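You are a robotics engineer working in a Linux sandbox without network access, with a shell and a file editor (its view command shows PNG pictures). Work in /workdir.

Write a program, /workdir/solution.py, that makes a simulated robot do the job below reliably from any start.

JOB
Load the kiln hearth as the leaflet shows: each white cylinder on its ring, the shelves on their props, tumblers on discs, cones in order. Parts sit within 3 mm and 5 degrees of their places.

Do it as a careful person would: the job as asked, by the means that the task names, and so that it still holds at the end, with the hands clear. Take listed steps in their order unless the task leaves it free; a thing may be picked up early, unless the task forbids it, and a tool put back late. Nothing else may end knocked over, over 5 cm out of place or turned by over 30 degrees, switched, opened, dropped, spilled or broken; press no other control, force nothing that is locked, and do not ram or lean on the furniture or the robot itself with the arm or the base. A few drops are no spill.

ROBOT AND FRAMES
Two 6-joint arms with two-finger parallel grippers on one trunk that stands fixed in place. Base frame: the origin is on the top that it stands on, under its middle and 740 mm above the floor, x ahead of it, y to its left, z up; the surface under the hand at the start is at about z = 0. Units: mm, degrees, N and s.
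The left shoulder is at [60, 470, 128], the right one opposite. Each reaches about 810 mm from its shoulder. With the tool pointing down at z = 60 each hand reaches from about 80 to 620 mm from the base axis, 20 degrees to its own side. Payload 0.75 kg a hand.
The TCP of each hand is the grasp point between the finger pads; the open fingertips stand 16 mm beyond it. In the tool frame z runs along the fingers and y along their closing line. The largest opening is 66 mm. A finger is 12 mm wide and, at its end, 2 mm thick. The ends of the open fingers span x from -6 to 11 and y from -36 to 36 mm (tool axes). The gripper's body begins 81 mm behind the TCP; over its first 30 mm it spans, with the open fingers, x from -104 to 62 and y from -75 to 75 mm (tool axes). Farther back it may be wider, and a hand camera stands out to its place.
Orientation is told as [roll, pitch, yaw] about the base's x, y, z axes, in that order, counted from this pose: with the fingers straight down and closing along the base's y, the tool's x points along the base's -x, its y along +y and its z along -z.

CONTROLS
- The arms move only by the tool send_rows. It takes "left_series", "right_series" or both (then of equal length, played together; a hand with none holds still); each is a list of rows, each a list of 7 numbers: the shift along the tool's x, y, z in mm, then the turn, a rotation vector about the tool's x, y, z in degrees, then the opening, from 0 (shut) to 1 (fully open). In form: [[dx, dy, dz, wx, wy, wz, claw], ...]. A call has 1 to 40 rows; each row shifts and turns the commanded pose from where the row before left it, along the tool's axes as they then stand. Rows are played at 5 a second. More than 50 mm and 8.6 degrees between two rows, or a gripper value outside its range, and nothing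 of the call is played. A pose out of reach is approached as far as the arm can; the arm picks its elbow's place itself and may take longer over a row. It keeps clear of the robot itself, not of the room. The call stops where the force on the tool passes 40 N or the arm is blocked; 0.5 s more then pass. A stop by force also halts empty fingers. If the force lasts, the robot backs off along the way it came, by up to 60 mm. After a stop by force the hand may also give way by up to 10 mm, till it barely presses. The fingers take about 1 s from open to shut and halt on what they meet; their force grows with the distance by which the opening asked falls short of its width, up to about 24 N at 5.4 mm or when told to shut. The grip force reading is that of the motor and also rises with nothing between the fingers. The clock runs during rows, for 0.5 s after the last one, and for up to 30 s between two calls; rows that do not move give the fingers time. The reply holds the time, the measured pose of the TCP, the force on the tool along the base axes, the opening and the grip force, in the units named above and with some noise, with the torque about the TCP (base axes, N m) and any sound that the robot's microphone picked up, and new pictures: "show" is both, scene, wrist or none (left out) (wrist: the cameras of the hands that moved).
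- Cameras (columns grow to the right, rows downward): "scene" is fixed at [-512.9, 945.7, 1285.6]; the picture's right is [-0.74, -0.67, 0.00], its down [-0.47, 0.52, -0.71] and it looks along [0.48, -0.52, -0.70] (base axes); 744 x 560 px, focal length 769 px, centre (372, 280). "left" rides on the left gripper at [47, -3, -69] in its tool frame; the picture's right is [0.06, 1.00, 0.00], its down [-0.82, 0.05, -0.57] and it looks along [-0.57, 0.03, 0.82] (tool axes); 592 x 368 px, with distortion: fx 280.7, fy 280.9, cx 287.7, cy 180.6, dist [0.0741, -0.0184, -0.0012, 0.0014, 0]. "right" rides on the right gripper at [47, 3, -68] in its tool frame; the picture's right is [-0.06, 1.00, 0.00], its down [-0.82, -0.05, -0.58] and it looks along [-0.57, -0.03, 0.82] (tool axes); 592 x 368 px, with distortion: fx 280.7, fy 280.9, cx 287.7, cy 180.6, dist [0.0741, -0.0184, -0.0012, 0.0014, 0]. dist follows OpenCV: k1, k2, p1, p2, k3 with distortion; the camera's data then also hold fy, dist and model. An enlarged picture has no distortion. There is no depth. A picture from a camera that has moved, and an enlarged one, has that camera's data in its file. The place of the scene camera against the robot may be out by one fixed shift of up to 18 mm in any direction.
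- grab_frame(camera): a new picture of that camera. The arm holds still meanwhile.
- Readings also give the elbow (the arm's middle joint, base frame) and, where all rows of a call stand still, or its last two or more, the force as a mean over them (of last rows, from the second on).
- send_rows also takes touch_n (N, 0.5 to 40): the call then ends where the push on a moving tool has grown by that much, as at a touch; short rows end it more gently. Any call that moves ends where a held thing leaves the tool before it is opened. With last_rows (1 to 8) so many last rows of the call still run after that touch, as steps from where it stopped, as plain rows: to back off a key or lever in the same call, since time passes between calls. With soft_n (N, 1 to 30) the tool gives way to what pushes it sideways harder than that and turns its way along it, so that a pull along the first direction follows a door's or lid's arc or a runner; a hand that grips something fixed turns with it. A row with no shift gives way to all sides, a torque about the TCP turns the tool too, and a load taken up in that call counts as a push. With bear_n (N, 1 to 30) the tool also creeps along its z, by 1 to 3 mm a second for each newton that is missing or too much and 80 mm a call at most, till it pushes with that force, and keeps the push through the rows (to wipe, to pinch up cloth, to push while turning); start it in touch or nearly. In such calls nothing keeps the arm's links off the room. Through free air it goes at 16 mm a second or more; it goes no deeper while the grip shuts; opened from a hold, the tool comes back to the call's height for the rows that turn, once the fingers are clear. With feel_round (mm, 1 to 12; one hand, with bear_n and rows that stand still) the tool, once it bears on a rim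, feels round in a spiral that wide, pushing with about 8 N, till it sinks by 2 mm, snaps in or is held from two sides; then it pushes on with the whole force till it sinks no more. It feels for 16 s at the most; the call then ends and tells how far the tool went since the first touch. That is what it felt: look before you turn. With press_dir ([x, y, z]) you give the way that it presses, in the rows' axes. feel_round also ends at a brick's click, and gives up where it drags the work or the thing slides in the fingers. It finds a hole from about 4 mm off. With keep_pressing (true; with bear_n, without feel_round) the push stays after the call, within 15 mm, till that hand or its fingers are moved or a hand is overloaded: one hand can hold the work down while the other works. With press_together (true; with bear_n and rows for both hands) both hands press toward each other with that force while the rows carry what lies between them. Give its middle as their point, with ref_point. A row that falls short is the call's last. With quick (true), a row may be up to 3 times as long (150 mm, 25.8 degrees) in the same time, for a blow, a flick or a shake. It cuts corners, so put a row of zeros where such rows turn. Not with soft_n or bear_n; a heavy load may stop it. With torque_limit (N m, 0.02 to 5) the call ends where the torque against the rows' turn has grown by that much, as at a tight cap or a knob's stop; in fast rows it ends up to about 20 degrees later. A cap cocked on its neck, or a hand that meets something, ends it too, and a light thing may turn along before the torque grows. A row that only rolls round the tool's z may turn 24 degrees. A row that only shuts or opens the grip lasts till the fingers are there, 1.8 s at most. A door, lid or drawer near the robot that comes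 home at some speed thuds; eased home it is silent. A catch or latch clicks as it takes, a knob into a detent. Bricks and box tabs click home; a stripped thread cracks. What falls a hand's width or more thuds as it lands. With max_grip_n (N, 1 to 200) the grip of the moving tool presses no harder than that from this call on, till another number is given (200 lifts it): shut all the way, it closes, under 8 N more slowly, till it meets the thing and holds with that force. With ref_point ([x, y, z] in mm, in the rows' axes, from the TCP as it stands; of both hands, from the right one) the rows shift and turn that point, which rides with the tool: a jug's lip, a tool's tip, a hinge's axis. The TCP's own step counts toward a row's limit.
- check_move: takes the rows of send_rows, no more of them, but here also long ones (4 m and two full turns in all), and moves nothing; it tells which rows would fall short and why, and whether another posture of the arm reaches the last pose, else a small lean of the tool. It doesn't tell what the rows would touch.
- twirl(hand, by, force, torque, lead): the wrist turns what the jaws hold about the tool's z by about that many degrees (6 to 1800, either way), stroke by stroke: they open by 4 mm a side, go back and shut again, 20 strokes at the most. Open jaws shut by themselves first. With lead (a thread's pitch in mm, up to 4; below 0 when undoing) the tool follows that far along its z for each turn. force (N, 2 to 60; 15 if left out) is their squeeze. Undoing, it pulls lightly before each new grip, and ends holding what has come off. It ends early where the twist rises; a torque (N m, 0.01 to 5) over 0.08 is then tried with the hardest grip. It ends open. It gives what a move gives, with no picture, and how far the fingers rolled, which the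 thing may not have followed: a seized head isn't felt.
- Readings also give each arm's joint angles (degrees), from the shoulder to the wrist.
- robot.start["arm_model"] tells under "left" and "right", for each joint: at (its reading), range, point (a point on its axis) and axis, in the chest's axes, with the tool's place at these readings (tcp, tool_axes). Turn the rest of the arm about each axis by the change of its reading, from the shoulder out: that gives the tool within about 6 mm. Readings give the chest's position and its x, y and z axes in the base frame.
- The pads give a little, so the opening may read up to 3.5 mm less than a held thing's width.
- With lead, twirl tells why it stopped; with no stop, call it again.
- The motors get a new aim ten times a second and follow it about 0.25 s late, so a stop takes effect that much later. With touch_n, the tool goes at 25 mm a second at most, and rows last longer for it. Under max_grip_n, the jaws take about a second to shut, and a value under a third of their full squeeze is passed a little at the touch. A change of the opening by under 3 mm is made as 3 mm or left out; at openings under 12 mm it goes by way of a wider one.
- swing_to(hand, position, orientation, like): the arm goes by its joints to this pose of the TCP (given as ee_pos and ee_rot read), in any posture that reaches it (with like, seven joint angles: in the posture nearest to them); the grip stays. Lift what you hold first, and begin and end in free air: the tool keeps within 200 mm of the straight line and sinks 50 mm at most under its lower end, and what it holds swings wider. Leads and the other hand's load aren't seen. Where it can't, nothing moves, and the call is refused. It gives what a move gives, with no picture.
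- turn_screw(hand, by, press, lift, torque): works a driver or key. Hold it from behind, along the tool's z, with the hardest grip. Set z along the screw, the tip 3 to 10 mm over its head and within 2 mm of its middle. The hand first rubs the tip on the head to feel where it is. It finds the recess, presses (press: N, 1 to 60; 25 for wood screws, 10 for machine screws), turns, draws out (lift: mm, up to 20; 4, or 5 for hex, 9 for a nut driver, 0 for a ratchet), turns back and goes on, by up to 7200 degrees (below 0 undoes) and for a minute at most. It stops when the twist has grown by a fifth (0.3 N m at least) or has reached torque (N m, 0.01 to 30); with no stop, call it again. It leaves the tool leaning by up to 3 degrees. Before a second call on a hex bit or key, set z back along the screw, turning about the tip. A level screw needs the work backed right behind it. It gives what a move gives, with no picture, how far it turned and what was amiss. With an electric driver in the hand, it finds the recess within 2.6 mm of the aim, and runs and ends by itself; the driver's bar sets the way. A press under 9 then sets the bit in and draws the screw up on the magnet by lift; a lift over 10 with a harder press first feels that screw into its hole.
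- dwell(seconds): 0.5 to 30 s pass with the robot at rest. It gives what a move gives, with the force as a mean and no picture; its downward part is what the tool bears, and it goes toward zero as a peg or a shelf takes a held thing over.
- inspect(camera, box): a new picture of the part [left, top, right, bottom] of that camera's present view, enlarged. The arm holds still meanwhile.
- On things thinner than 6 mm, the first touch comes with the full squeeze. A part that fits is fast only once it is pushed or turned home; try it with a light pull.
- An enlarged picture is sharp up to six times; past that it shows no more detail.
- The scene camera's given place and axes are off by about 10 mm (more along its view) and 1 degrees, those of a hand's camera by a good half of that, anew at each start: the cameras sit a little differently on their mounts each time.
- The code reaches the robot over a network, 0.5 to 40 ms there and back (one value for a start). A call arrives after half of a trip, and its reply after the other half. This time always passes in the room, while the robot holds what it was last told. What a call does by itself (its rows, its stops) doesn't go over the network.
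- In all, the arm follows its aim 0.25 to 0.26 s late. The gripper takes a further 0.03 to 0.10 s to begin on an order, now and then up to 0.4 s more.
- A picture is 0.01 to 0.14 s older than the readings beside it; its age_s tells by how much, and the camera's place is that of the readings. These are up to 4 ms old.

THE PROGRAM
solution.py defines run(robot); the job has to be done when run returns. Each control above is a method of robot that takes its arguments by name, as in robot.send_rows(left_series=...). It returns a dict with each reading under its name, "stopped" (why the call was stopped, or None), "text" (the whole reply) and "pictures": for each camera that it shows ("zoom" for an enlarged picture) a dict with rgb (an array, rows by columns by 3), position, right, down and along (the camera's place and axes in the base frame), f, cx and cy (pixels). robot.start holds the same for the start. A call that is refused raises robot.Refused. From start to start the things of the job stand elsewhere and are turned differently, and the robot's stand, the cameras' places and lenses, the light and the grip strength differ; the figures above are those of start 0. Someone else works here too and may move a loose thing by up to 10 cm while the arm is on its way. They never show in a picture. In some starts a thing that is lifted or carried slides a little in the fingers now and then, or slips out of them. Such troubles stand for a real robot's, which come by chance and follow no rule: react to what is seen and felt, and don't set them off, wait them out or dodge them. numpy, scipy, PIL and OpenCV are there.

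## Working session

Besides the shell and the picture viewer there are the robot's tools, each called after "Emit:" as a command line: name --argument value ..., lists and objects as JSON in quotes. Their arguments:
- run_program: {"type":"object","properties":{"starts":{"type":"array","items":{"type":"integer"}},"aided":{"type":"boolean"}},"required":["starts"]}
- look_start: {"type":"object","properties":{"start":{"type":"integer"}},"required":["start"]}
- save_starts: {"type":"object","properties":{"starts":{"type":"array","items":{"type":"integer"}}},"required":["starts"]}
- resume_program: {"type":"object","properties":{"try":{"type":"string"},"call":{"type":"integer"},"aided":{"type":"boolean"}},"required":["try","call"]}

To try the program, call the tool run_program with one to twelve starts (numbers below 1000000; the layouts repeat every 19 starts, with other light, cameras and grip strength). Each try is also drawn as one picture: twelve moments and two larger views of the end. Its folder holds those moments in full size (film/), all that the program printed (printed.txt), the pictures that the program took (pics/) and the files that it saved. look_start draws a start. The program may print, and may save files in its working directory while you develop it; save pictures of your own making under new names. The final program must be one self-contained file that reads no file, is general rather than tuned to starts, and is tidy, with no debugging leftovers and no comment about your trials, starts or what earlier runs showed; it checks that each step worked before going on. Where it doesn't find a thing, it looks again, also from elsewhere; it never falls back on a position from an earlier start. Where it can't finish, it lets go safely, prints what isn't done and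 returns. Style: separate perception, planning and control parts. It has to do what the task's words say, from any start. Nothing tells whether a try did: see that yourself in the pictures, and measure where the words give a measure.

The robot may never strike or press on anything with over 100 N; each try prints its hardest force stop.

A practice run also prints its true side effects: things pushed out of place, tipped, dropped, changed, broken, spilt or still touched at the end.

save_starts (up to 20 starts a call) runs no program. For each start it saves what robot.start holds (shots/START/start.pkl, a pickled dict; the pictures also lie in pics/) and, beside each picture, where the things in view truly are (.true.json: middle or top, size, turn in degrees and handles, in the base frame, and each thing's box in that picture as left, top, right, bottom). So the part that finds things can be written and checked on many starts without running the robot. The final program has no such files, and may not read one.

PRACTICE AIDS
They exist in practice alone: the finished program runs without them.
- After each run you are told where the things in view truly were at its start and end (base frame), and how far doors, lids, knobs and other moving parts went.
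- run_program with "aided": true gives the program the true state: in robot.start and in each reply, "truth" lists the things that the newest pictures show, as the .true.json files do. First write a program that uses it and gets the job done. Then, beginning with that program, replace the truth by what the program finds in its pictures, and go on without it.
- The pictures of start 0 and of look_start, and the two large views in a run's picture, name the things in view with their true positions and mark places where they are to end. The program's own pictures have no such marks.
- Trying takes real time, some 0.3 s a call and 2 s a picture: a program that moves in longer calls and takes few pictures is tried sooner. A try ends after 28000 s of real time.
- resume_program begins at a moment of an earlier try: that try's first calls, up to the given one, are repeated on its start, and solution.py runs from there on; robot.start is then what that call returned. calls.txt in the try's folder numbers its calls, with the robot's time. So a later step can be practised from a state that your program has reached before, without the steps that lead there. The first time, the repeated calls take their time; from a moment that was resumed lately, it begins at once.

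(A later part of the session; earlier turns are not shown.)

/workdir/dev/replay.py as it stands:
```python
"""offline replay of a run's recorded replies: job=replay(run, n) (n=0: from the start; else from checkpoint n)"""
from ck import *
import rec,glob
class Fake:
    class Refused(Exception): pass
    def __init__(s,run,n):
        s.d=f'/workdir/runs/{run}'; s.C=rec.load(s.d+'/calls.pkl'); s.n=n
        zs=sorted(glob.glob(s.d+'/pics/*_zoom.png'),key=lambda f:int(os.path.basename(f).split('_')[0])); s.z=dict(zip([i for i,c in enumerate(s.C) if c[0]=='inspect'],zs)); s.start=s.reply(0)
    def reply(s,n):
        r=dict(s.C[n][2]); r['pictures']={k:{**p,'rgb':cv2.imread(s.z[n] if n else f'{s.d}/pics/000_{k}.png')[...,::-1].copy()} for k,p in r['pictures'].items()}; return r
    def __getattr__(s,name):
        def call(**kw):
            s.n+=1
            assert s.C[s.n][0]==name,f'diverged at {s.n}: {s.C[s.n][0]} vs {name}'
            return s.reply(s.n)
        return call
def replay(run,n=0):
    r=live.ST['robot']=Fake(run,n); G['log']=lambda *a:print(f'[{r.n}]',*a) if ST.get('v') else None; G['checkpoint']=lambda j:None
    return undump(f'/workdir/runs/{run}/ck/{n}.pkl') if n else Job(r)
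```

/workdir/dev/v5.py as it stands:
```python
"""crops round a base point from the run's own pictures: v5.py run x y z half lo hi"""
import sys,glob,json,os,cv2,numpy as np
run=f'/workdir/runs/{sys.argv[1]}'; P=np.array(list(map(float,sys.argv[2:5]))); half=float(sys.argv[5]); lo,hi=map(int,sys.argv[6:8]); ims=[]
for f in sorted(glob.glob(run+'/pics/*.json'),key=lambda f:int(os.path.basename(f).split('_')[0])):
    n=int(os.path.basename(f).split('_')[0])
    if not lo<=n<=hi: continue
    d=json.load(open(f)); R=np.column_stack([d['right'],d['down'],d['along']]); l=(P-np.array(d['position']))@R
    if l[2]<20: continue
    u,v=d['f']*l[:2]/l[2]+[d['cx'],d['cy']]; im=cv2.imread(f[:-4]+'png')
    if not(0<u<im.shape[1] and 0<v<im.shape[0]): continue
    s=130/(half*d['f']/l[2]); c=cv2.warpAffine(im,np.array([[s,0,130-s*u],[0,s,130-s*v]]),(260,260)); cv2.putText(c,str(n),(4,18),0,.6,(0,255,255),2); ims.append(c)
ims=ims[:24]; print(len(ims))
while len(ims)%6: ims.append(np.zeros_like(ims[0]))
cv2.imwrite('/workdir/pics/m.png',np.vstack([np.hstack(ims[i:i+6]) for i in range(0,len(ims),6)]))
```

```bash
cd /workdir; grep -n -i "yellow\|clutter" runs/034_start124/log.txt | head -30 | cut -c1-200; python dev/v5.py 034_start124 367 -59 27 60 0 900
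```

```text
22:[123]   found yellow cone [348.75 626.94  29.48] tilt 27 sup 0.69 col 0.49
221:[377]      near yellow cone 0.00/0 [ 0. -0.  0.] 0.00/0 [ 0. -0.  0.]
568:[876]   found yellow cone [380.62 563.57   3.7 ] tilt 85 sup 0.46 col 0.65
570:[891]   found yellow cone [380.06 562.94   4.54] tilt 85 sup 0.46 col 0.65
572:[906]   found yellow cone [342.38 637.58  31.41] tilt 35 sup 0.73 col 0.36
574:[925]   found yellow cone [361.56 598.07  24.25] tilt 47 sup 0.67 col 0.52
575:[925] yellow cone: yellow cone at [361.56 598.07  26.51] by left tilt 17 skew 0 cost 3.4 final True to [316.86 163.3  161.  ]
583:[936] TROUBLE the fingers did not close squarely on the yellow cone
585:[938] yellow cone: yellow cone at [356.24 596.13  28.99] by left tilt 17 skew 0 cost 3.9 final True to [316.86 163.3  161.  ]
593:[949] TROUBLE the fingers did not close squarely on the yellow cone
595:[951] yellow cone: yellow cone at [353.69 591.46  28.12] by left tilt 28 skew 0 cost 3.8 final True to [316.86 163.3  161.  ]
597:[953] TROUBLE the yellow cone is turned otherwise than it seemed
599:[954] yellow cone: yellow cone at [340.15 594.25  30.94] by left tilt 17 skew 0 cost 1.7 final True to [316.86 163.3  161.  ]
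604:[961] TROUBLE the yellow cone is not where it should be
605:[962] LOST the yellow cone is not where it should be
606:[977]   found yellow cone [348.41 630.2   30.6 ] tilt 27 sup 0.66 col 0.48
608:[977] yellow cone: yellow cone at [348.41 630.2   29.11] by left tilt 14 skew 0 cost 3.5 final True to [316.86 163.3  161.  ]
610:[979] TROUBLE the yellow cone is not where it should be
611:[980] LOST the yellow cone is not where it should be
612:[999]   found yellow cone [387.21 599.19  30.61] tilt 9 sup 0.52 col 0.50
614:[999] yellow cone: yellow cone at [387.21 599.19  30.85] by left tilt 18 skew 0 cost 2.5 final True to [316.86 163.3  161.  ]
616:[1001] TROUBLE the yellow cone is turned otherwise than it seemed
618:[1002] yellow cone: yellow cone at [387.72 607.72  30.  ] by left tilt 20 skew 0 cost 3.4 final True to [316.86 163.3  161.  ]
626:[1012] TROUBLE the fingers did not close squarely on the yellow cone
628:[1013] yellow cone: yellow cone at [389.54 607.88  31.43] by left tilt 19 skew 0 cost 3.4 final True to [316.86 163.3  161.  ]
636:[1026] TROUBLE the fingers did not close squarely on the yellow cone
638:[1027] yellow cone: yellow cone at [391.15 607.77  31.66] by left tilt 9 skew 0 cost 3.8 final True to [316.86 163.3  161.  ]
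646:[1038] TROUBLE the fingers did not close squarely on the yellow cone
648:[1039] yellow cone: yellow cone at [389.5  609.33  31.37] by left tilt 19 skew 0 cost 5.1 final True to [316.86 163.3  161.  ]
656:[1049] TROUBLE the fingers did not close squarely on the yellow cone
24
```

```bash
cd /workdir; cat src/g2_survey.py
```

```text
# ======================================================================================================
# Control: moving the cameras to calibrate them and to find the things
# ======================================================================================================

SURVEY_ROUNDS = [[(200, 480), (200, 250), (350, 340), (500, 250), (520, 480)],
                 [(330, 600), (90, 330), (130, 100), (370, 60), (350, 350), (620, 330), (620, 600)],
                 [(180, 560), (60, 220), (240, 150), (260, 400), (440, 200), (450, 450), (650, 450)]]


class Surveyor:
    def __init__(self, cell):
        self.cell, self.world = cell, cell.world
        self.random, self.searches = np.random.default_rng(0), 0

    def sight_from_scene(self):
        """Find the hearth with the scene camera; while the arms hide it, they are parked in other ways."""
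        cell = self.cell
        for posture in [None, *PARKS]:
            for arm in cell.arms:
                with contextlib.suppress(Trouble):
                    cell.park(arm) if posture is None else cell.go(arm, posture)
            pose, support = find_hearth(cell.scene.tiles(1)[0])
            hearth = Body(HEARTH, pose)
            sighting = support > 0.3 and sight_hearth(cell.scene.view(hearth.corners, 1.3), hearth)
            if sighting:
                return flat_pose(*pose[:2, 3], 0, yaw_of(pose)), sighting
        raise Trouble("the hearth was not found")

    def sight_from_arm(self, arm, sightings):
        """Look at the hearth from many postures, and refine the arms' models with each look."""
        cell, hearth, seen = self.cell, self.world.hearth, sightings[arm]
        for count in (10, 6, 6):
            target = hearth.position + Z * HEARTH_TOP
            for posture in calibration_postures(arm.model, target, arm.joints, cell.obstacles(arm), count, self.random):
                with contextlib.suppress(Trouble):
                    cell.go(arm, posture)
                sighting = sight_hearth(cell.cameras[arm].view(hearth.corners, 1.1 if len(seen) > 2 else 1.7), hearth)
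                if sighting:
                    sighting.joints = arm.joints
                    seen.append(sighting)
                    models, hearth.pose = calibrate([a.model for a in sightings], list(sightings.values()), hearth.pose)
                    for each, model in zip(sightings, models):
                        each.model = model
            log(arm.hand, "sightings", len(seen), np.array([np.linalg.norm(twist_between(arm.model.camera(s.joints), hearth.pose @ s.camera, hearth.position)[:3]) for s in seen]))  # dev
            if len(seen) >= 8:
                return cell.park(arm)
        raise Trouble(f"the {arm.hand} hand's camera does not see the hearth")

    def calibrate(self):
        """Calibrate the arms and the cameras on the hearth; anew if the hearth was moved meanwhile."""
        cell = self.cell
        for arm in cell.arms:
            arm.anchor()
        pose, sighting = self.sight_from_scene()
        for _ in range(3):
            self.world.hearth, before = Body(HEARTH, pose), sighting
            sightings = {arm: [] for arm in cell.arms}
            with contextlib.suppress(Trouble):
                for arm in cell.arms:
                    self.sight_from_arm(arm, sightings)
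            pose, sighting = self.sight_from_scene()
            moved = twist_between(inverse(before.camera), inverse(sighting.camera))
            log("hearth in scene moved", moved)  # dev
            stayed = np.linalg.norm(moved[:2]) < 2 and np.linalg.norm(moved[3:]) < 1
            if stayed and min(map(len, sightings.values())) >= 8:
                cell.scene.pose = place_scene_camera(cell.scene, sighting, self.world.hearth)
                return
        raise Trouble("the cameras could not be calibrated")

    def look_from_above(self, arm, target, distance, shuffle, slants=(10, 25, 35)):
        """Views of a spot from a near posture; or, with some shuffle (degrees), from one that is less near."""
        cell = self.cell
        postures = viewpoints(arm.model, target, (distance,), slants)
        ways = travel(arm.joints, postures) + self.random.uniform(0, shuffle, len(postures))
        postures = postures[np.argsort(ways)[:80]]
        postures = postures[arm_clearance(arm.model, postures, WIDEST, cell.obstacles(arm)) >= 40]
        cell.make_way(arm)
        for posture in postures[:20:7]:
            with contextlib.suppress(Trouble):
                arm.asked_opening = WIDEST
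                cell.go(arm, posture)
                return cell.cameras[arm].tiles(2)
        return []

    def scene_views(self, centres, half):
        """Views of squares round some centres; of those that a parked arm hides, also with that arm swung aside."""
        cell = self.cell
        squares = [np.vstack([level_grid(centre, half, half, half / 4) + z * Z for z in (0, 70)]) for centre in centres]
        views = [cell.scene.view(square, 1.0) for square in squares]
        for arm in cell.arms:
            unseen = [square[hidden(arm.model, arm.joints, square, cell.scene.pose[:3, 3])] for square in squares]
            again = [square for square, points in zip(squares, unseen) if len(points) > 0.2 * len(square)]
            if again:
                cell.park(arm, [np.vstack(unseen)])
                views += [cell.scene.view(square, 1.0) for square in again]
                cell.park(arm)
        return views

    def survey_views(self, spots, shuffle):
        """For each camera, views of the whole worktop."""
        cell, views = self.cell, {}
        for arm in cell.arms:
            targets = at_height(np.multiply(spots, [1, arm.side]), 20)
            views[cell.cameras[arm]] = [view for target in targets
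                                        for view in self.look_from_above(arm, target, 380, shuffle)]
            cell.park(arm)
        views[cell.scene] = self.scene_views(itertools.product((140, 370, 600), np.arange(-2, 3) * 250), 120)
        return views

    def find_missing(self, views, grid):
        """Add the missing parts that the views show to the world; returns those that are not plainly seen."""
        world = self.world
        known = world.bodies(*world.clutter)
        found = find_parts(views, world.missing, world.hints, grid, world.supports, known) if world.missing else []
        for c in found: log(f"  found {c.part.kind.name} {c.part.position} tilt {angle_between(c.part.pose[:3, 2], Z):.0f} sup {c.fit.support:.2f} col {c.colour:.2f}")  # dev
        for candidate in found:
            candidate.part.pose = seated(candidate.part)
            world.add(candidate.part)
        return [candidate.part for candidate in found if not candidate.plain]

    def survey(self):
        """Find the table, the fixtures, the parts and whatever else lies about."""
        world, by_camera = self.world, self.survey_views(SURVEY_ROUNDS[0], 0)
        for camera, views in by_camera.items():
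            camera.neutral = balance_colours(views)
        views = sum(by_camera.values(), [])
        offsets = [(BOARDS[1], 280 * Y), (BOARDS[-1], -280 * Y), (LEAFLET, 160 * X), (TABLETOP, -20 * X)]
        wanted = [(shape, world.hearth.position + offset) for shape, offset in offsets]
        found = find_fixtures(views, wanted, world.hearth)
        log("fixtures", *[f"{b.position[:2]} {yaw_of(b.pose):.1f} {f.support:.2f};" for b, f in found], "hearth", world.hearth.position)  # dev
        *world.boards, leaflet, world.table = [body for body, _ in found]
        world.fixtures = [leaflet]
        doubtful = self.find_missing(views, level_grid(*WORKTOP, GRID))
        world.clutter = find_clutter(views, world.bodies(), world.table)
        world.fixtures.append(Body(WALLS, world.table.pose))
        for thing in doubtful:
            world.forget(thing)

    def search(self, near):
        """Look for the missing parts round a spot, from two sides."""
        cell = self.cell
        arm = min(cell.arms, key=lambda each: np.linalg.norm(each.tool[:3, 3] - near))
        target = near * [1, 1, 0] + 30 * Z
        views = [view for shuffle in (0, 150) for view in self.look_from_above(arm, target, 340, shuffle)]
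        cell.park(arm)
        views += self.scene_views(rectangle(160, 160, *near[:2]), 90)
        self.find_missing(views, level_grid(near[:2], 170, 170, GRID))

    def search_everywhere(self, rounds):
        """While parts are missing, look over the whole worktop again, each time from elsewhere."""
        for _ in range(rounds):
            if self.world.missing:
                self.searches += 1
                spots, shuffle = SURVEY_ROUNDS[self.searches % len(SURVEY_ROUNDS)], 60 * (self.searches // 2)
                self.find_missing(sum(self.survey_views(spots, shuffle).values(), []), level_grid(*WORKTOP, GRID))

    def views_of_load(self, shuffle):
        """Slanting views from both hands, lined up with the hearth and its load."""
        world, views = self.world, []
        middle = np.mean([body.position for body in world.load], axis=0)
        for arm in self.cell.arms:
            own = self.look_from_above(arm, middle, 300, shuffle, (40, 50))
            line_up(own, world.load, middle, (3, 3, 3, 1, 1, 1), 5.0, world.bodies(*world.load))
            views += own
            self.cell.park(arm)
        return views

    def follow_hearth(self):
        """Find the hearth anew; its load has gone along with it."""
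        world, cell = self.world, self.cell
        for arm in cell.arms:
            cell.park(arm)
        pose, _ = find_hearth(cell.scene.tiles(1)[0])
        shift = flat_pose(*pose[:2, 3], 0, yaw_of(pose)) @ inverse(world.hearth.pose)
        views, pivot = [cell.scene.view(transform(shift, world.hearth.corners), 1.6)], world.hearth.position
        fits = [register(views, world.load, pivot, (150, 150, 0.1, 0.02, 0.02, 30), reach, start=start)
                for start, reach in ((shift, 4.0), (np.eye(4), 4.0), (np.eye(4), 20.0))]
        shift = max(fits, key=lambda fit: fit.merit).shift
        for body in world.load:
            body.pose = shift @ body.pose

    def review(self, limits):
        """Look the load over. A part that two looks show to be gone or beyond its limit no longer counts as loaded."""
        world, faults = self.world, dict(self.world.loaded)
        for shuffle in (0, 120):
            if faults:
                views = self.views_of_load(shuffle)
                snap("review", views, world.load)  # dev
                errors = {slot: measure_loaded(views, world, slot) for slot in PLAN if slot in faults}
                faults = {slot: error for slot, error in errors.items() if error > limits[slot]}
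        for slot, error in faults.items():
            log("FAULT", slot.name, f"{error:.2f}")  # dev
            (world.unload if error < np.inf else world.forget)(world.loaded[slot])
        if np.inf in faults.values():
            self.search(world.hearth.position)
```

View /workdir/pics/m.png

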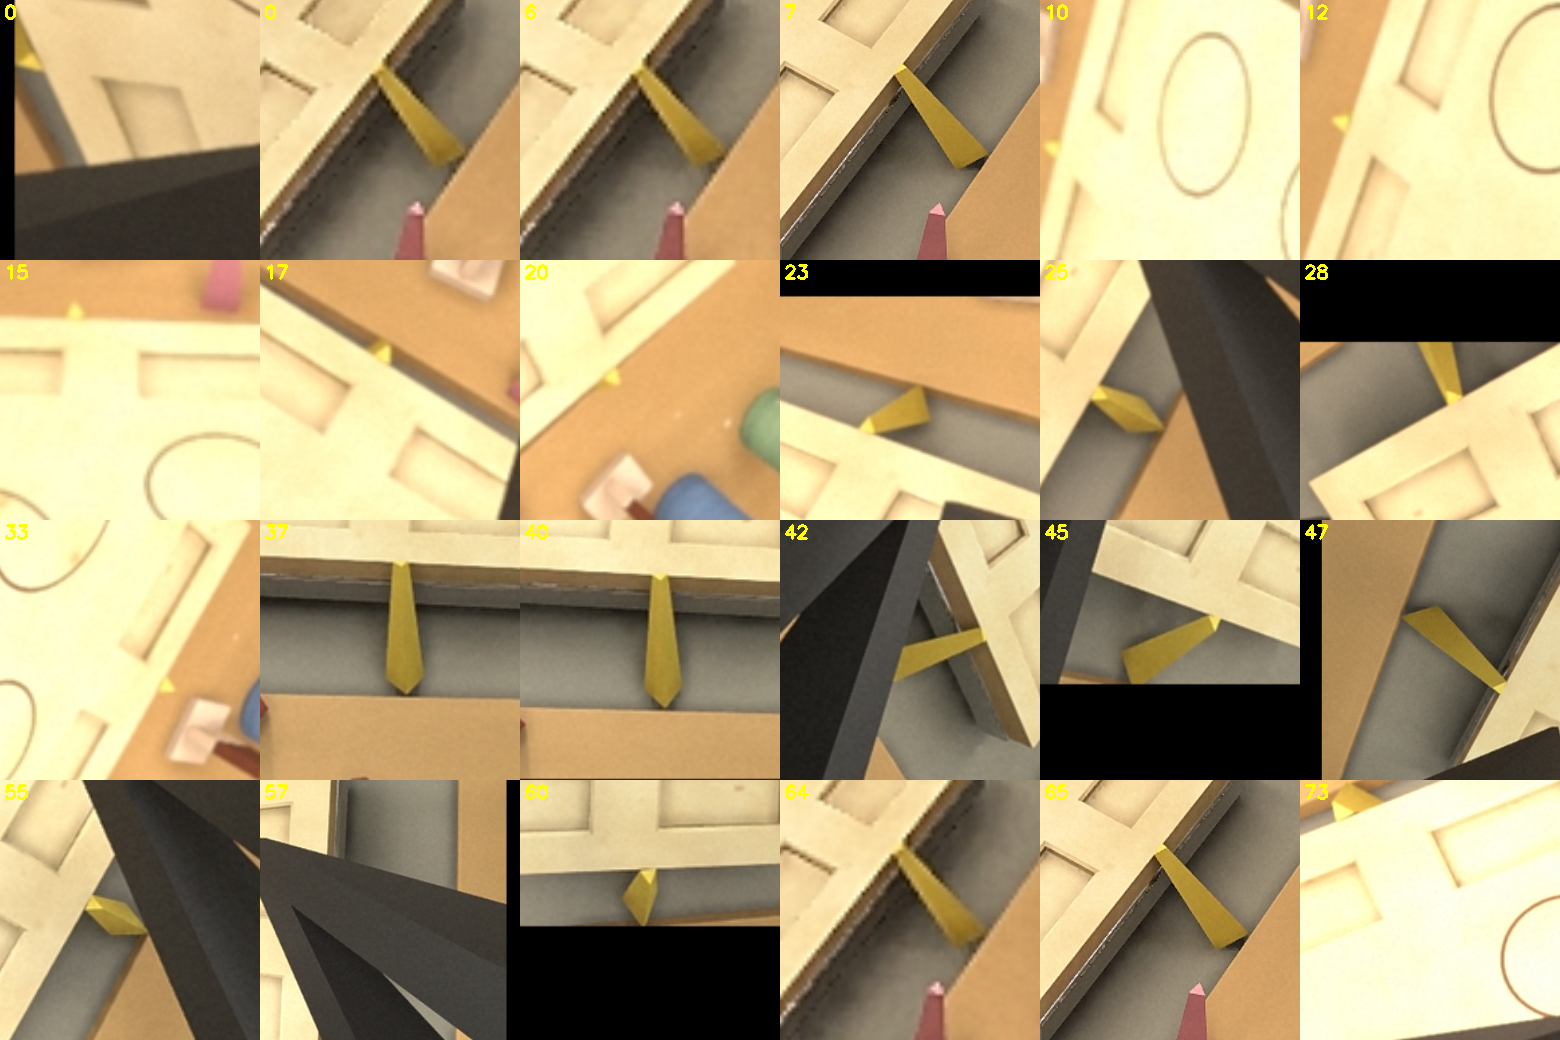

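```bash
cd /workdir; python dev/v5.py 034_start124 365 605 25 90 70 1015; cat dev/getviews.py; ls dev; tail -30 dev/f*.py | head -80
```

```text
24
"""store the survey views of a run: getviews.py run..."""
from replay import *
class Done(Exception): pass
for run in sys.argv[1:]:
    job=replay(run)
    def hook(self,views,grid):
        for v in views: v.charts.clear()
        dump((views,self.world),f'/tmp/views_{run}.pkl'); raise Done
    Surveyor.find_missing=hook
    try: job.prepare()
    except Done: print(run,'ok')
    except AssertionError as e: print(run,e)
__pycache__
build.py
c1.py
cal.pkl
ck.py
ed.py
ev.sh
f1.py
f2.py
f3.py
full_stub.py
getviews.py
k1.py
kin.py
lib.py
live.py
m1.py
m2.py
m3.py
m4.py
mont.py
o1.py
p1.py
p2.py
plaq.py
plot.py
q1.py
q2.py
q3.py
q4.py
q5.py
q6.py
q7.py
r1.py
r2.py
r3.py
rec.py
replay.py
s1.py
s2.py
show.py
st1.py
sum.py
t.py
t1.py
t2.py
t2_.py
t3.py
t4.py
tile.py
tile2.py
truth.py
v1.py
v2.py
v3.py
v4.py
v5.py
v6.py
x_wedge.py
x_wedge2.py
z1.py
z2.py
z3.py
z4.py
z5.py
z6.py
z7.py
z8.py
z9.pytail: option used in invalid context -- 3
```

View /workdir/pics/m.png

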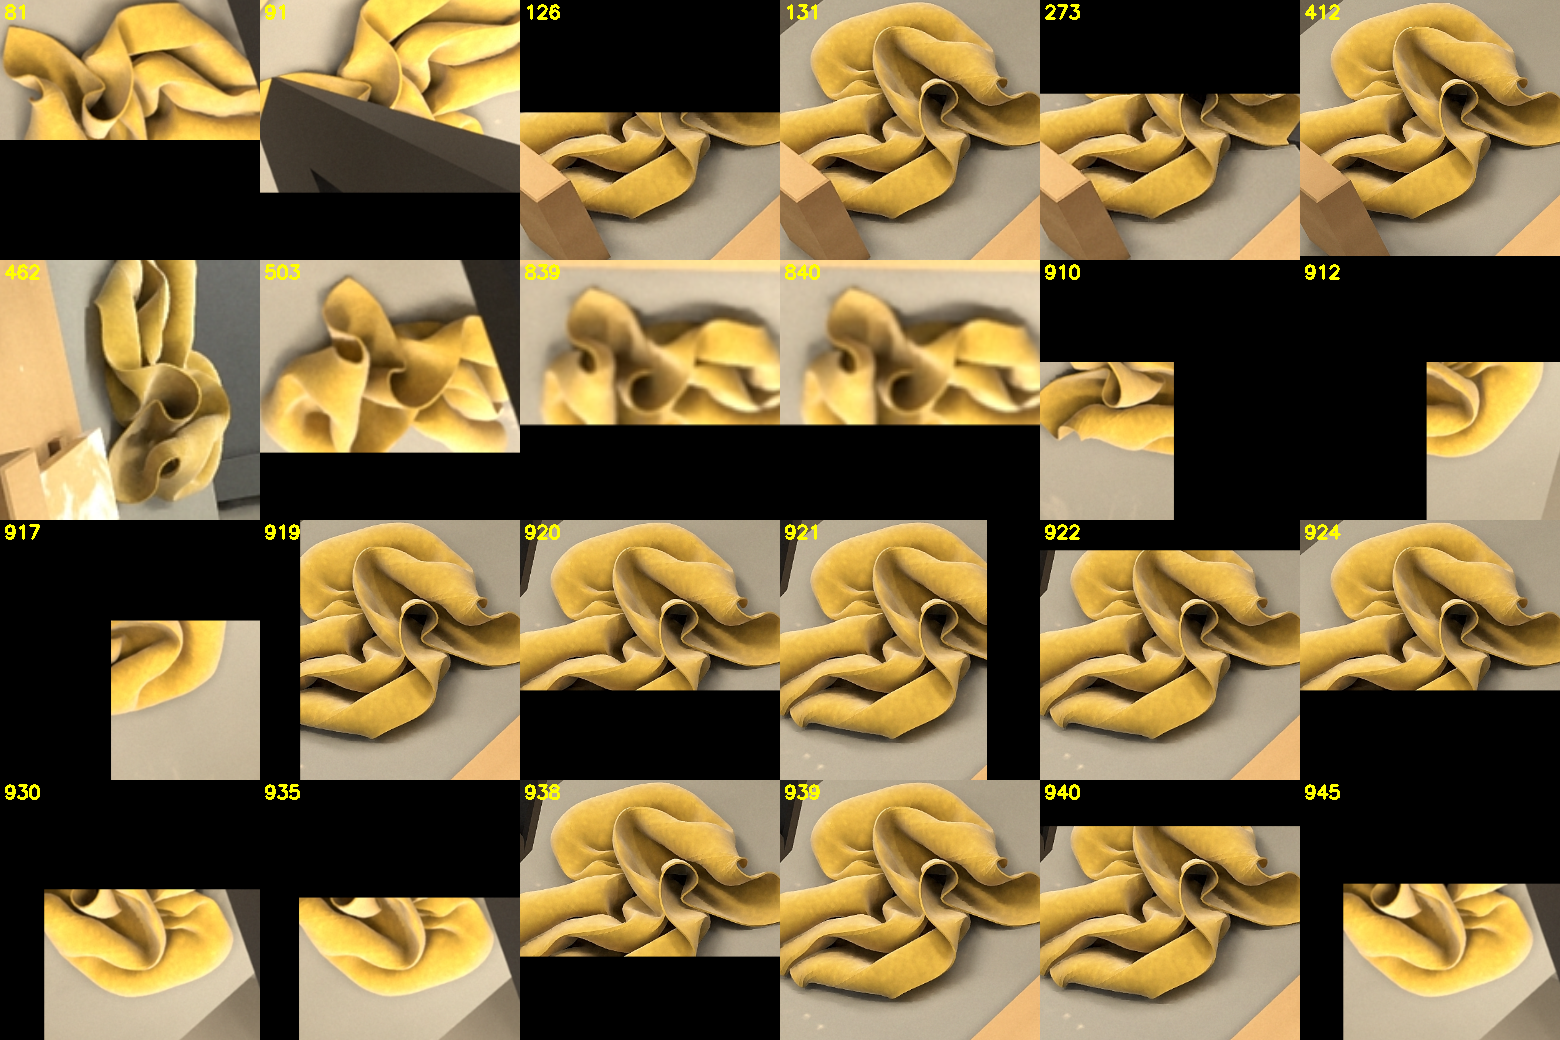

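```bash
cd /workdir; for f in dev/f1.py dev/f2.py dev/f3.py dev/lib.py dev/replay.py; do echo "== $f"; cat $f; done; ls /tmp/views_*; cat src/g1_cell.py; cat src/d3_tracking.py
```

```text
== dev/f1.py
from lib import *
from truth import truth
import resource
def load(s):
    S=pickle.load(open(f'/workdir/data/s{s}.pkl','rb'))
    groups=[[unpack(d) for d in S['scene']],[unpack(d) for w in S['wrist'][:4] for d in w],[unpack(d) for w in S['wrist'][4:] for d in w]]
    for g in groups: balance_colours(g)
    return S,sum(groups,[])
if __name__=='__main__':
  for s in map(int,sys.argv[1:]):
    t=time.time(); S,vs=load(s); H=Body(HEARTH,S['hearth']); t1=time.time()
    fx=find_fixtures(vs,[(BOARDS[1],H.position+[0,280,0]),(BOARDS[-1],H.position+[0,-280,0]),(LEAFLET,H.position+[160,0,0])],H); t2=time.time()
    print(s,'hearth',H.position[:2],*[f'{b.position[:2]} {yaw_of(b.pose):.1f} {f.support:.2f}' for b,f in fx])
    F=[b for b,f in fx]
    found=find_parts(vs,COUNTS,level_grid(*WORKTOP,GRID),F[:2]+[H],F+[H]+STAND); t3=time.time()
    T=truth(s)
    for c in found:
        p=c.part; d=min(T,key=lambda x:np.linalg.norm(x[1]-p.position)); e=p.position-d[1]
        print(f'  {p.kind.name:16s}{p.position} tilt {angle_between(p.pose[:3,2],Z):.0f} sup {c.fit.support:.2f} ev {c.fit.evidence:.0f} col {c.colour:.2f}',(d[0],e,d[3]) if np.linalg.norm(e)<15 else '')
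    print('  missing',[k.name for k in KINDS if sum(c.part.kind is k for c in found)<COUNTS[k]],f'time {t1-t:.1f} {t2-t1:.1f} {t3-t2:.1f}',resource.getrusage(0).ru_maxrss//1000)
    old=pickle.load(open(f'/workdir/data/found{s}.pkl','rb')); pickle.dump({**old,'parts':[(c.part.kind.name,c.part.pose) for c in found]},open(f'/workdir/data/found{s}.pkl','wb'))
== dev/f2.py
from lib import *
from f1 import load
from truth import truth
KN={k.name:k for k in KINDS}
K={'kiln shelf':SHELF,'shelf prop':PROP,'narrow porcelain cylinder':NARROW,'dipped tumbler':GREEN}
ims=[];lab=[]
for s in map(int,sys.argv[1:]):
    S,vs=load(s); F=pickle.load(open(f'/workdir/data/found{s}.pkl','rb'))
    P=[part(KN[n],p) for n,p in F['parts']]; fx=[Body(sh,p) for sh,p in zip((BOARDS[1],BOARDS[-1],LEAFLET),F['fix'])]; H=Body(HEARTH,S['hearth'])
    for name,c,yaw,tilt,zr in truth(s):
        if name in K and min(np.linalg.norm(p.position-c) for p in P if p.kind.shape.corners.shape==K[name].shape.corners.shape)>9:
            k=K[name]; oth=[p for p in P if np.linalg.norm(p.position-c)>15]+fx+[H]+STAND
            down=k.rests[0] if tilt<45 else k.rests[1]
            cs=[examine(vs,part(k,k.resting(down,c[0],c[1],round(zr[0]),y)),oth) for y in ([yaw+90] if tilt<45 else range(0,360,20))]
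            b=max(cs,key=lambda c:c.fit.merit); print(s,name,c,tilt,b.part.position-c,f'{b.fit.support:.2f} {b.fit.evidence:.0f} {b.colour:.2f}',[p.kind.name if p in P else 'fix' for p in oth if overlap(p,b.part)])
            for v in showing(vs,b.part,oth,3):
                im=draw(v,[b.part],oth); u=v.project(b.part.position)[0].astype(int); im=cv2.copyMakeBorder(im,400,400,400,400,0); ims.append(im[u[1]+290:u[1]+510,u[0]+280:u[0]+520]); lab.append(s)
mont(ims,6,'/workdir/pics/m.png',labels=lab)
== dev/f3.py
from lib import *
import lib
from f1 import load
s=int(sys.argv[1]); kind=globals()[sys.argv[2]]
S,vs=load(s); F=pickle.load(open(f'/workdir/data/found{s}.pkl','rb'))
F=[Body(sh,p) for sh,p in zip((BOARDS[1],BOARDS[-1],LEAFLET),F['fix'])]; H=Body(HEARTH,S['hearth'])
old=lib.examine
def ex(v,t,*a,**k):
    c=old(v,t,*a,**k)
    if t.kind is kind: print(t.position,round(yaw_of(t.pose)),round(angle_between(t.pose[:3,2],Z)),'->',c.part.position,round(angle_between(c.part.pose[:3,2],Z)),f'{c.fit.support:.2f} {c.fit.evidence:.0f} {c.colour:.2f}')
    return c
lib.examine=ex
find_parts(vs,COUNTS,level_grid(*WORKTOP,GRID),F[:2]+[H],F+[H]+STAND)
== dev/lib.py
import glob,pickle,sys,time
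for _f in sorted(glob.glob('/workdir/src/*.py')):
    exec(compile(open(_f).read(),_f,'exec'),globals())
from mont import mont
np.set_printoptions(precision=2,suppress=True,linewidth=180)
def undist(p):
    if 'dist' not in p: return p
    K=np.array([[p['f'],0,p['cx']-.5],[0,p['fy'],p['cy']-.5],[0,0,1]]);K2=K.copy();K2[1,1]=p['f']
    return {**p,'rgb':cv2.undistort(p['rgb'],K,np.array(p['dist']),None,K2)}
def draw(view,bodies,others=(),col=(0,0,255),im=None,k=1):
    if im is None: im=cv2.resize(view.rgb[:,:,::-1],None,fx=k,fy=k,interpolation=cv2.INTER_CUBIC)
    if not bodies: return im
    e=visible_edges(view,bodies,others)
    for u,w in zip(view.project(e.points)[0],e.weights):
        u=(u+.5)*k-.5
        cv2.circle(im,(int(u[0]*16),int(u[1]*16)),14,col if w>0.4 else (255,0,255),-1,cv2.LINE_AA,4)
    return im
def pack(v):
    return dict(rgb=cv2.imencode('.png',v.rgb)[1],f=v.focal,cx=v.centre[0]+.5,cy=v.centre[1]+.5,pose=v.pose,blk=[([s.corners for s in b.shape.solids],b.pose) for b in v.blockers])
_SC={}
def _sol(c):
    k=c.tobytes()
    if k not in _SC: _SC[k]=Solid(c)
    return _SC[k]
def unpack(d):
    return View({**d,'rgb':cv2.imdecode(d['rgb'],1)},d['pose'],[Body(solids_shape(*map(_sol,cs)),p) for cs,p in d['blk']])
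def ortho(views,x0,x1,y0,y1,z,k=2.0,grid=50):
    """top view: up = +x, left = +y; median of views"""
    xs=x1-(np.arange(int((x1-x0)*k))+.5)/k; ys=y1-(np.arange(int((y1-y0)*k))+.5)/k
    P=np.stack(np.broadcast_arrays(xs[:,None],ys[None],z),-1).astype(np.float32); A=0;W=1e-6
    for v in views:
        u,d=v.project(P); u=u.astype(np.float32)
        im=cv2.remap(v.rgb,u,None,cv2.INTER_LINEAR).astype(np.float32)
        cl=cv2.resize(v.clear,tuple(v.size),interpolation=cv2.INTER_NEAREST)
        ok=(cv2.remap(cl,u,None,cv2.INTER_LINEAR)>.99)&(d>30); w=(ok*np.abs(unit(P-v.eye)[...,2])**8)[...,None]; A=A+im*w; W=W+w
    import warnings; warnings.simplefilter('ignore')
    im=(A/W).astype(np.uint8)[:,:,::-1].copy()
    if grid:
        for x in range(int(np.ceil(x0/grid))*grid,int(x1),grid):
            r=int((x1-x)*k); im[r:r+1,::4]=(255,0,0); cv2.putText(im,str(x),(0,r),0,.4,(255,0,0))
        for y in range(int(np.ceil(y0/grid))*grid,int(y1),grid):
            c=int((y1-y)*k); im[::4,c:c+1]=(255,0,0); cv2.putText(im,str(y),(c,10),0,.4,(255,0,0))
    return im
def log(*a): pass

def named():
    d={k:v for k,v in globals().items() if isinstance(v,Shape)}
    d.update({'shape '+k.name:k.shape for k in KINDS}); d.update({f'board{k}':v for k,v in BOARDS.items()}); return d
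def load_snap(path):
    D=pickle.load(open(path,'rb')); N=named(); K={id(k.shape):k for k in KINDS}
    def body(n,p):
        sh=N[n] if isinstance(n,str) else solids_shape(*map(_sol,n))
        return part(K[id(sh)],p) if id(sh) in K else Body(sh,p)
    return [unpack(v) for v in D['views']],[body(*b) for b in D['bodies']],[body(*b) for b in D['others']]
== dev/replay.py
"""offline replay of a run's recorded replies: job=replay(run, n) (n=0: from the start; else from checkpoint n)"""
from ck import *
import rec,glob
class Fake:
    class Refused(Exception): pass
    def __init__(s,run,n):
        s.d=f'/workdir/runs/{run}'; s.C=rec.load(s.d+'/calls.pkl'); s.n=n
        zs=sorted(glob.glob(s.d+'/pics/*_zoom.png'),key=lambda f:int(os.path.basename(f).split('_')[0])); s.z=dict(zip([i for i,c in enumerate(s.C) if c[0]=='inspect'],zs)); s.start=s.reply(0)
    def reply(s,n):
        r=dict(s.C[n][2]); r['pictures']={k:{**p,'rgb':cv2.imread(s.z[n] if n else f'{s.d}/pics/000_{k}.png')[...,::-1].copy()} for k,p in r['pictures'].items()}; return r
    def __getattr__(s,name):
        def call(**kw):
            s.n+=1
            assert s.C[s.n][0]==name,f'diverged at {s.n}: {s.C[s.n][0]} vs {name}'
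            return s.reply(s.n)
        return call
def replay(run,n=0):
    r=live.ST['robot']=Fake(run,n); G['log']=lambda *a:print(f'[{r.n}]',*a) if ST.get('v') else None; G['checkpoint']=lambda j:None
    return undump(f'/workdir/runs/{run}/ck/{n}.pkl') if n else Job(r)
/tmp/views_033_start105.pkl
/tmp/views_033_start86.pkl


# ======================================================================================================
# Control: both arms among the things on the table
# ======================================================================================================

class Cell:
    def __init__(self, robot):
        self.world = World()
        self.arms = [Arm(robot, hand) for hand in SIDES]
        self.cameras = {arm: WristCamera(robot, arm) for arm in self.arms}
        self.scene = SceneCamera(robot, self.arms)

    def obstacles(self, arm, *without):
        others = [body for other in self.arms if other is not arm for body in other.bodies()]
        return [GROUND, *self.world.bodies(*without), *others]

    def go(self, arm, goal, held=None):
        """Take an arm, and the part that it holds, round everything known to a posture."""
        load = held and Body(held.shape, inverse(arm.tool) @ held.pose)
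        opening = max(arm.opening, arm.asked_opening)
        if np.isnan(goal).any():
            raise Trouble(f"the {arm.hand} arm can't reach that far")
        route = plan_route(arm.model, arm.joints, goal, opening, self.obstacles(arm, held), load)
        if route is None:
            raise Trouble(f"the {arm.hand} arm has no free way")
        try:
            arm.follow(route, 28.0 if held else 42.0)
        finally:
            if held:
                held.pose = arm.tool @ load.pose

    def park(self, arm, watched=None):
        """Fold an arm away, if it can be, so that the scene camera sees the most of the hearth or of some points."""
        middle = WORKTOP[0] if self.world.hearth is None else self.world.hearth.position[:2]
        watched = watched or [level_grid(middle, 130, 170, 25) + height * Z for height in (40, 200)]
        posture = parking_posture(arm.model, self.obstacles(arm), self.scene.pose[:3, 3], watched)
        for _ in range(2):
            if travel(arm.joints, posture) > 8:
                with contextlib.suppress(Trouble):
                    self.go(arm, posture)

    def make_way(self, arm):
        for other in self.arms:
            if other is not arm and travel(other.joints, PARKS).min() > 8:
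                self.park(other)


# ======================================================================================================
# Perception: what is known of the table, and keeping it up to date
# ======================================================================================================

UNSURVEYED = Body(solids_shape(block((-100, -900, 0), (900, 900, 110)), block((500, -350, 0), (900, 350, 330)),
                               block((660, -900, 0), (900, 900, 1200)), block((-600, 582, 0), (900, 900, 1200)),
                               block((-600, -900, 0), (900, -582, 1200))), np.eye(4))


def nearest_symmetry(kind, pose, other):
    """Of the poses that look the same as the first, the one that is turned least from the other."""
    poses = pose @ kind.symmetries
    best = poses[np.einsum("kij,ij->k", poses[:, :3, :3], other[:3, :3]).argmax()]
    return best if kind.turns else best @ flat_pose(0, 0, 0, yaw_of(inverse(best) @ other))


def seated(thing, slight=2.2):
    """A resting part's pose, rid of the slight tilt and the slight gap to a level that only measuring gave it."""
    pose, axis = thing.pose, thing.pose[:3, 2] * np.sign(thing.pose[2, 2])
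    if angle_between(axis, Z) < (6.0 if thing.kind is SHELF else slight):
        pose = motion(np.append(np.zeros(3), unit(cross(axis, Z)) * angle_between(axis, Z)), thing.position) @ pose
    gap = min(LEVELS[thing.kind] - transform(pose, thing.shape.corners)[:, 2].min(), key=abs)
    return shifted(pose, gap * Z) if abs(gap) < 4.6 else pose


def misplacement(thing, target):
    """How far a part is from a pose: in mm and in degrees."""
    twist = twist_between(nearest_symmetry(thing.kind, target, thing.pose), thing.pose)
    return np.linalg.norm(twist[:3]), np.linalg.norm(twist[3:])


class World:
    """The fixtures, the parts whose places are known, and which of those are loaded."""

    def __init__(self):
        self.hearth = self.table = None
        self.boards, self.fixtures, self.clutter = [], [UNSURVEYED], []
        self.parts, self.loaded, self.forgotten = [], {}, []

    def bodies(self, *without):
        things = [*STAND, *self.fixtures, *self.clutter, *self.boards, self.hearth, *self.parts]
        return [body for body in things if body is not None and body not in without]

    @property
    def load(self):
        """The hearth, and the loaded parts whose bases are loaded too."""
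        return [self.hearth, *(thing for slot, thing in self.loaded.items() if self.loaded.keys() >= {*slot.bases})]

    @property
    def loose(self):
        return [thing for thing in self.parts if thing not in self.loaded.values()]

    @property
    def supports(self):
        return [*self.boards, *(body for body in self.load if body.shape in (HEARTH, SHELF.shape))]

    @property
    def missing(self):
        counts = {kind: count - sum(thing.kind is kind for thing in self.parts) for kind, count in COUNTS.items()}
        return {kind: count for kind, count in counts.items() if count}

    @property
    def hints(self):
        """The missing parts, as they were last seen."""
        return [thing for thing in self.forgotten[-8:] if thing.kind in self.missing]

    def riders(self, thing):
        """The loaded parts that stay in a part while it is set right."""
        return [other for other in self.loaded.values() if thing.kind is PLAQUE and other.kind in CONES]

    def places(self, slot):
        """A slot's pose on the hearth, and on the part that it rests on as that truly lies; a socket has only that."""
        on_hearth = self.hearth.pose @ slot.pose
        if len(slot.bases) != 1 or slot.bases[0] not in self.loaded:
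            return on_hearth, on_hearth
        base = slot.bases[0]
        on_base = nearest_symmetry(base.kind, self.loaded[base].pose, on_hearth) @ inverse(base.pose) @ slot.pose
        return on_base if slot.depth else on_hearth, on_base

    def target(self, slot):
        return blend(*self.places(slot), 0.5)

    def error(self, slot, thing):
        """The largest share of the tolerance by which a part, or a socket in it, is off a place of the slot."""
        errors = [misplacement(thing, place) / TOLERANCE for place in self.places(slot)]
        if slot.kind is PLAQUE:
            sockets = np.outer(SOCKETS, Y)
            offsets = transform(thing.pose, sockets) - transform(self.hearth.pose @ slot.pose, sockets)
            errors += [[(np.linalg.norm(offsets, axis=1).max() + SOCKET_PLAY) / TOLERANCE[0], 0]]
        return np.max(errors)

    def trim_clutter(self, margin):
        """Take in the clutter's outlines, which are drawn generously."""
        for body in self.clutter:
            solid = body.shape.solids[0]
            shares = np.maximum(1 - 2 * margin / np.ptp(solid.corners, axis=0), 0.3)
            body.shape = solids_shape(Solid(solid.centre + shares * (solid.corners - solid.centre)))

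    def add(self, thing):
        """Note a part, which may have been taken for clutter so far."""
        self.parts.append(thing)
        self.clutter = [body for body in self.clutter if thing.distance(body.shape.solids[0].centre[None])[0] > 10]

    def unload(self, thing):
        self.loaded = {slot: other for slot, other in self.loaded.items() if other is not thing}

    def forget(self, thing):
        self.unload(thing)
        self.parts.remove(thing)
        self.forgotten.append(thing)


def tool_spread(tool, spread):
    """The covariance of a twist whose standard deviations are given along a tool's axes."""
    axes = np.kron(np.eye(2), tool[:3, :3])
    return axes @ np.diag(np.square(spread)) @ axes.T


def fit_held(views, thing, tool, first_grip, others):
    """Fit a part in the fingers: as it lay before, unless it has clearly slid, swung or rolled between them."""
    pivot = transform(tool, PADS)

    def fit_from(twist, spread, reach):
        start = motion(twist, pivot)
        fit = register(views, [Body(thing.shape, start @ thing.pose)], pivot, tool_spread(tool, spread), reach, others)
        fit.shift = fit.shift @ start
        return fit

    loose, slides = (3, 0.7, 3, 1.5, 6, 3), [np.zeros(3), 8 * Z, 16 * Z, 8 * X, -8 * X]
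    steady = fit_from(np.zeros(6), (0.03,) * 6, 0.0)
    fits = [fit_from(np.zeros(6), loose, reach) for reach in (1.5, 4.0)]
    fits.append(fit_from(twist_between(np.eye(4), tool @ inverse(thing.pose @ first_grip), pivot), loose, 1.5))
    if thing.kind in CONES:
        fits += [fit_from(np.append(np.zeros(3), roll * thing.pose[:3, 2]), (2, 2, 2, 6, 6, 6), 3.0)
                 for roll in (0, 30, -30)]
    for swings in ((0,), (12, -12), (25, -25), (45, -45), (70, -70)):
        if max(fit.support for fit in [steady, *fits]) < 0.55:
            fits += [fit_from(np.append(tool[:3, :3] @ slide, tool[:3, 1] * swing), loose, 6.0)
                     for slide in slides for swing in swings]
    moved = max(fits, key=lambda fit: fit.evidence * fit.support ** 2)
    clearly = moved.merit > steady.merit + 3 + 0.12 * steady.expected and moved.support > steady.support + 0.08
    log(f"   held steady {steady.support:.2f}/{steady.evidence:.0f} moved {moved.support:.2f}/{moved.evidence:.0f}", twist_between(np.eye(4), inverse(tool) @ moved.shift @ tool, 9 * Z), "TAKEN" if clearly else "")  # dev
    return moved if clearly else steady


def doubt(fit, spread):
    """The covariance that a fit leaves of a prior one, with a floor for the errors of the models."""
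    return np.linalg.inv(fit.information + np.linalg.inv(spread)) + np.diag(np.repeat([0.25, 0.1], 3) ** 2)


def line_up(views, bodies, pivot, spread, reach, others):
    """Correct the pose of a camera by its views of bodies whose places are known."""
    fit = register(views, bodies, pivot, spread, reach, others)
    if fit.support < 0.45:
        fit.shift, fit.information = np.eye(4), np.zeros((6, 6))
    for view in views:
        view.move(inverse(fit.shift) @ view.pose)
    return fit


def fit_resting(views, thing, others, reach):
    """Fit a part at rest: as it is thought to lie, unless it fits as well upright, or clearly better otherwise."""
    def fit_from(pose, reach, sink, lean):
        spread = (5, 5, sink, lean, lean, 8)
        fit = register(views, [Body(thing.shape, pose)], thing.position, spread, reach, others, play=0.25)
        fit.shift = fit.shift @ pose @ inverse(thing.pose)
        return fit

    tilt = angle_between(thing.pose[:3, 2] * np.sign(thing.pose[2, 2]), Z)
    lean = 0.15 if tilt < 0.5 else 1.0
    best = fit_from(thing.pose, 1.5, 1.0, lean)
    trials = [(thing.pose, 4.0, 1.0, lean, 0.02), (thing.pose, reach, 1.0, lean, 0.05),
              (thing.pose, reach, 3.0, 6.0, 0.14)]
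    if 0.5 < tilt < 15:
        trials.append((seated(thing, 15), reach, 1.0, 0.15, -0.02))
    trials += [(twin.pose, 3.0, 1.0, 1.0, 0.05) for twin in twins(thing, others)]
    for *start, margin in trials:
        fit = fit_from(*start)
        if fit.merit > best.merit + margin * best.expected:
            best = fit
    return best


def still_there(views, thing, others):
    """Whether the views leave it likely that a part is at its place; the first view, if clear, refines the place."""
    fits = [register([view], [thing], thing.position, (4, 4, 1.5, 1, 1, 4), 7.0, others, play=0.5) for view in views]
    log(f"     near {thing.kind.name}", *[f"{f.support:.2f}/{f.expected:.0f} {twist_between(thing.pose, f.shift @ thing.pose)[:3]}" for f in fits])  # dev
    if fits[0].support > 0.66 and fits[0].evidence > 50:
        thing.pose = seated(part(thing.kind, fits[0].shift @ thing.pose))
    telling = [fit for fit in fits if fit.expected > 30]
    return not telling or max(fit.support for fit in telling) > 0.35


def measure_loaded(views, world, slot):
    """Measure a loaded part anew, if the views show enough of it; returns its error, infinite if it is gone."""
    thing = world.loaded[slot]
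    others = world.bodies(thing)
    views, pose = showing(views, thing, others), thing.pose
    fit = fit_resting(views, thing, others, 6.0)
    if fit.support < 0.7:
        placed = part(thing.kind, nearest_symmetry(thing.kind, world.target(slot), pose))
        second = fit_resting(views, placed, others, 6.0)
        if second.merit > fit.merit + 0.03 * fit.expected:
            fit, pose = second, placed.pose
    log(f"  check {slot.name} {world.error(slot, part(thing.kind, seated(part(thing.kind, fit.shift @ pose)))):.2f} sup {fit.support:.2f}/{fit.expected:.0f}")  # dev
    if fit.expected > 65:
        if fit.support < 0.43:
            return np.inf
        thing.pose = seated(part(thing.kind, fit.shift @ pose))
    return world.error(slot, thing)
```

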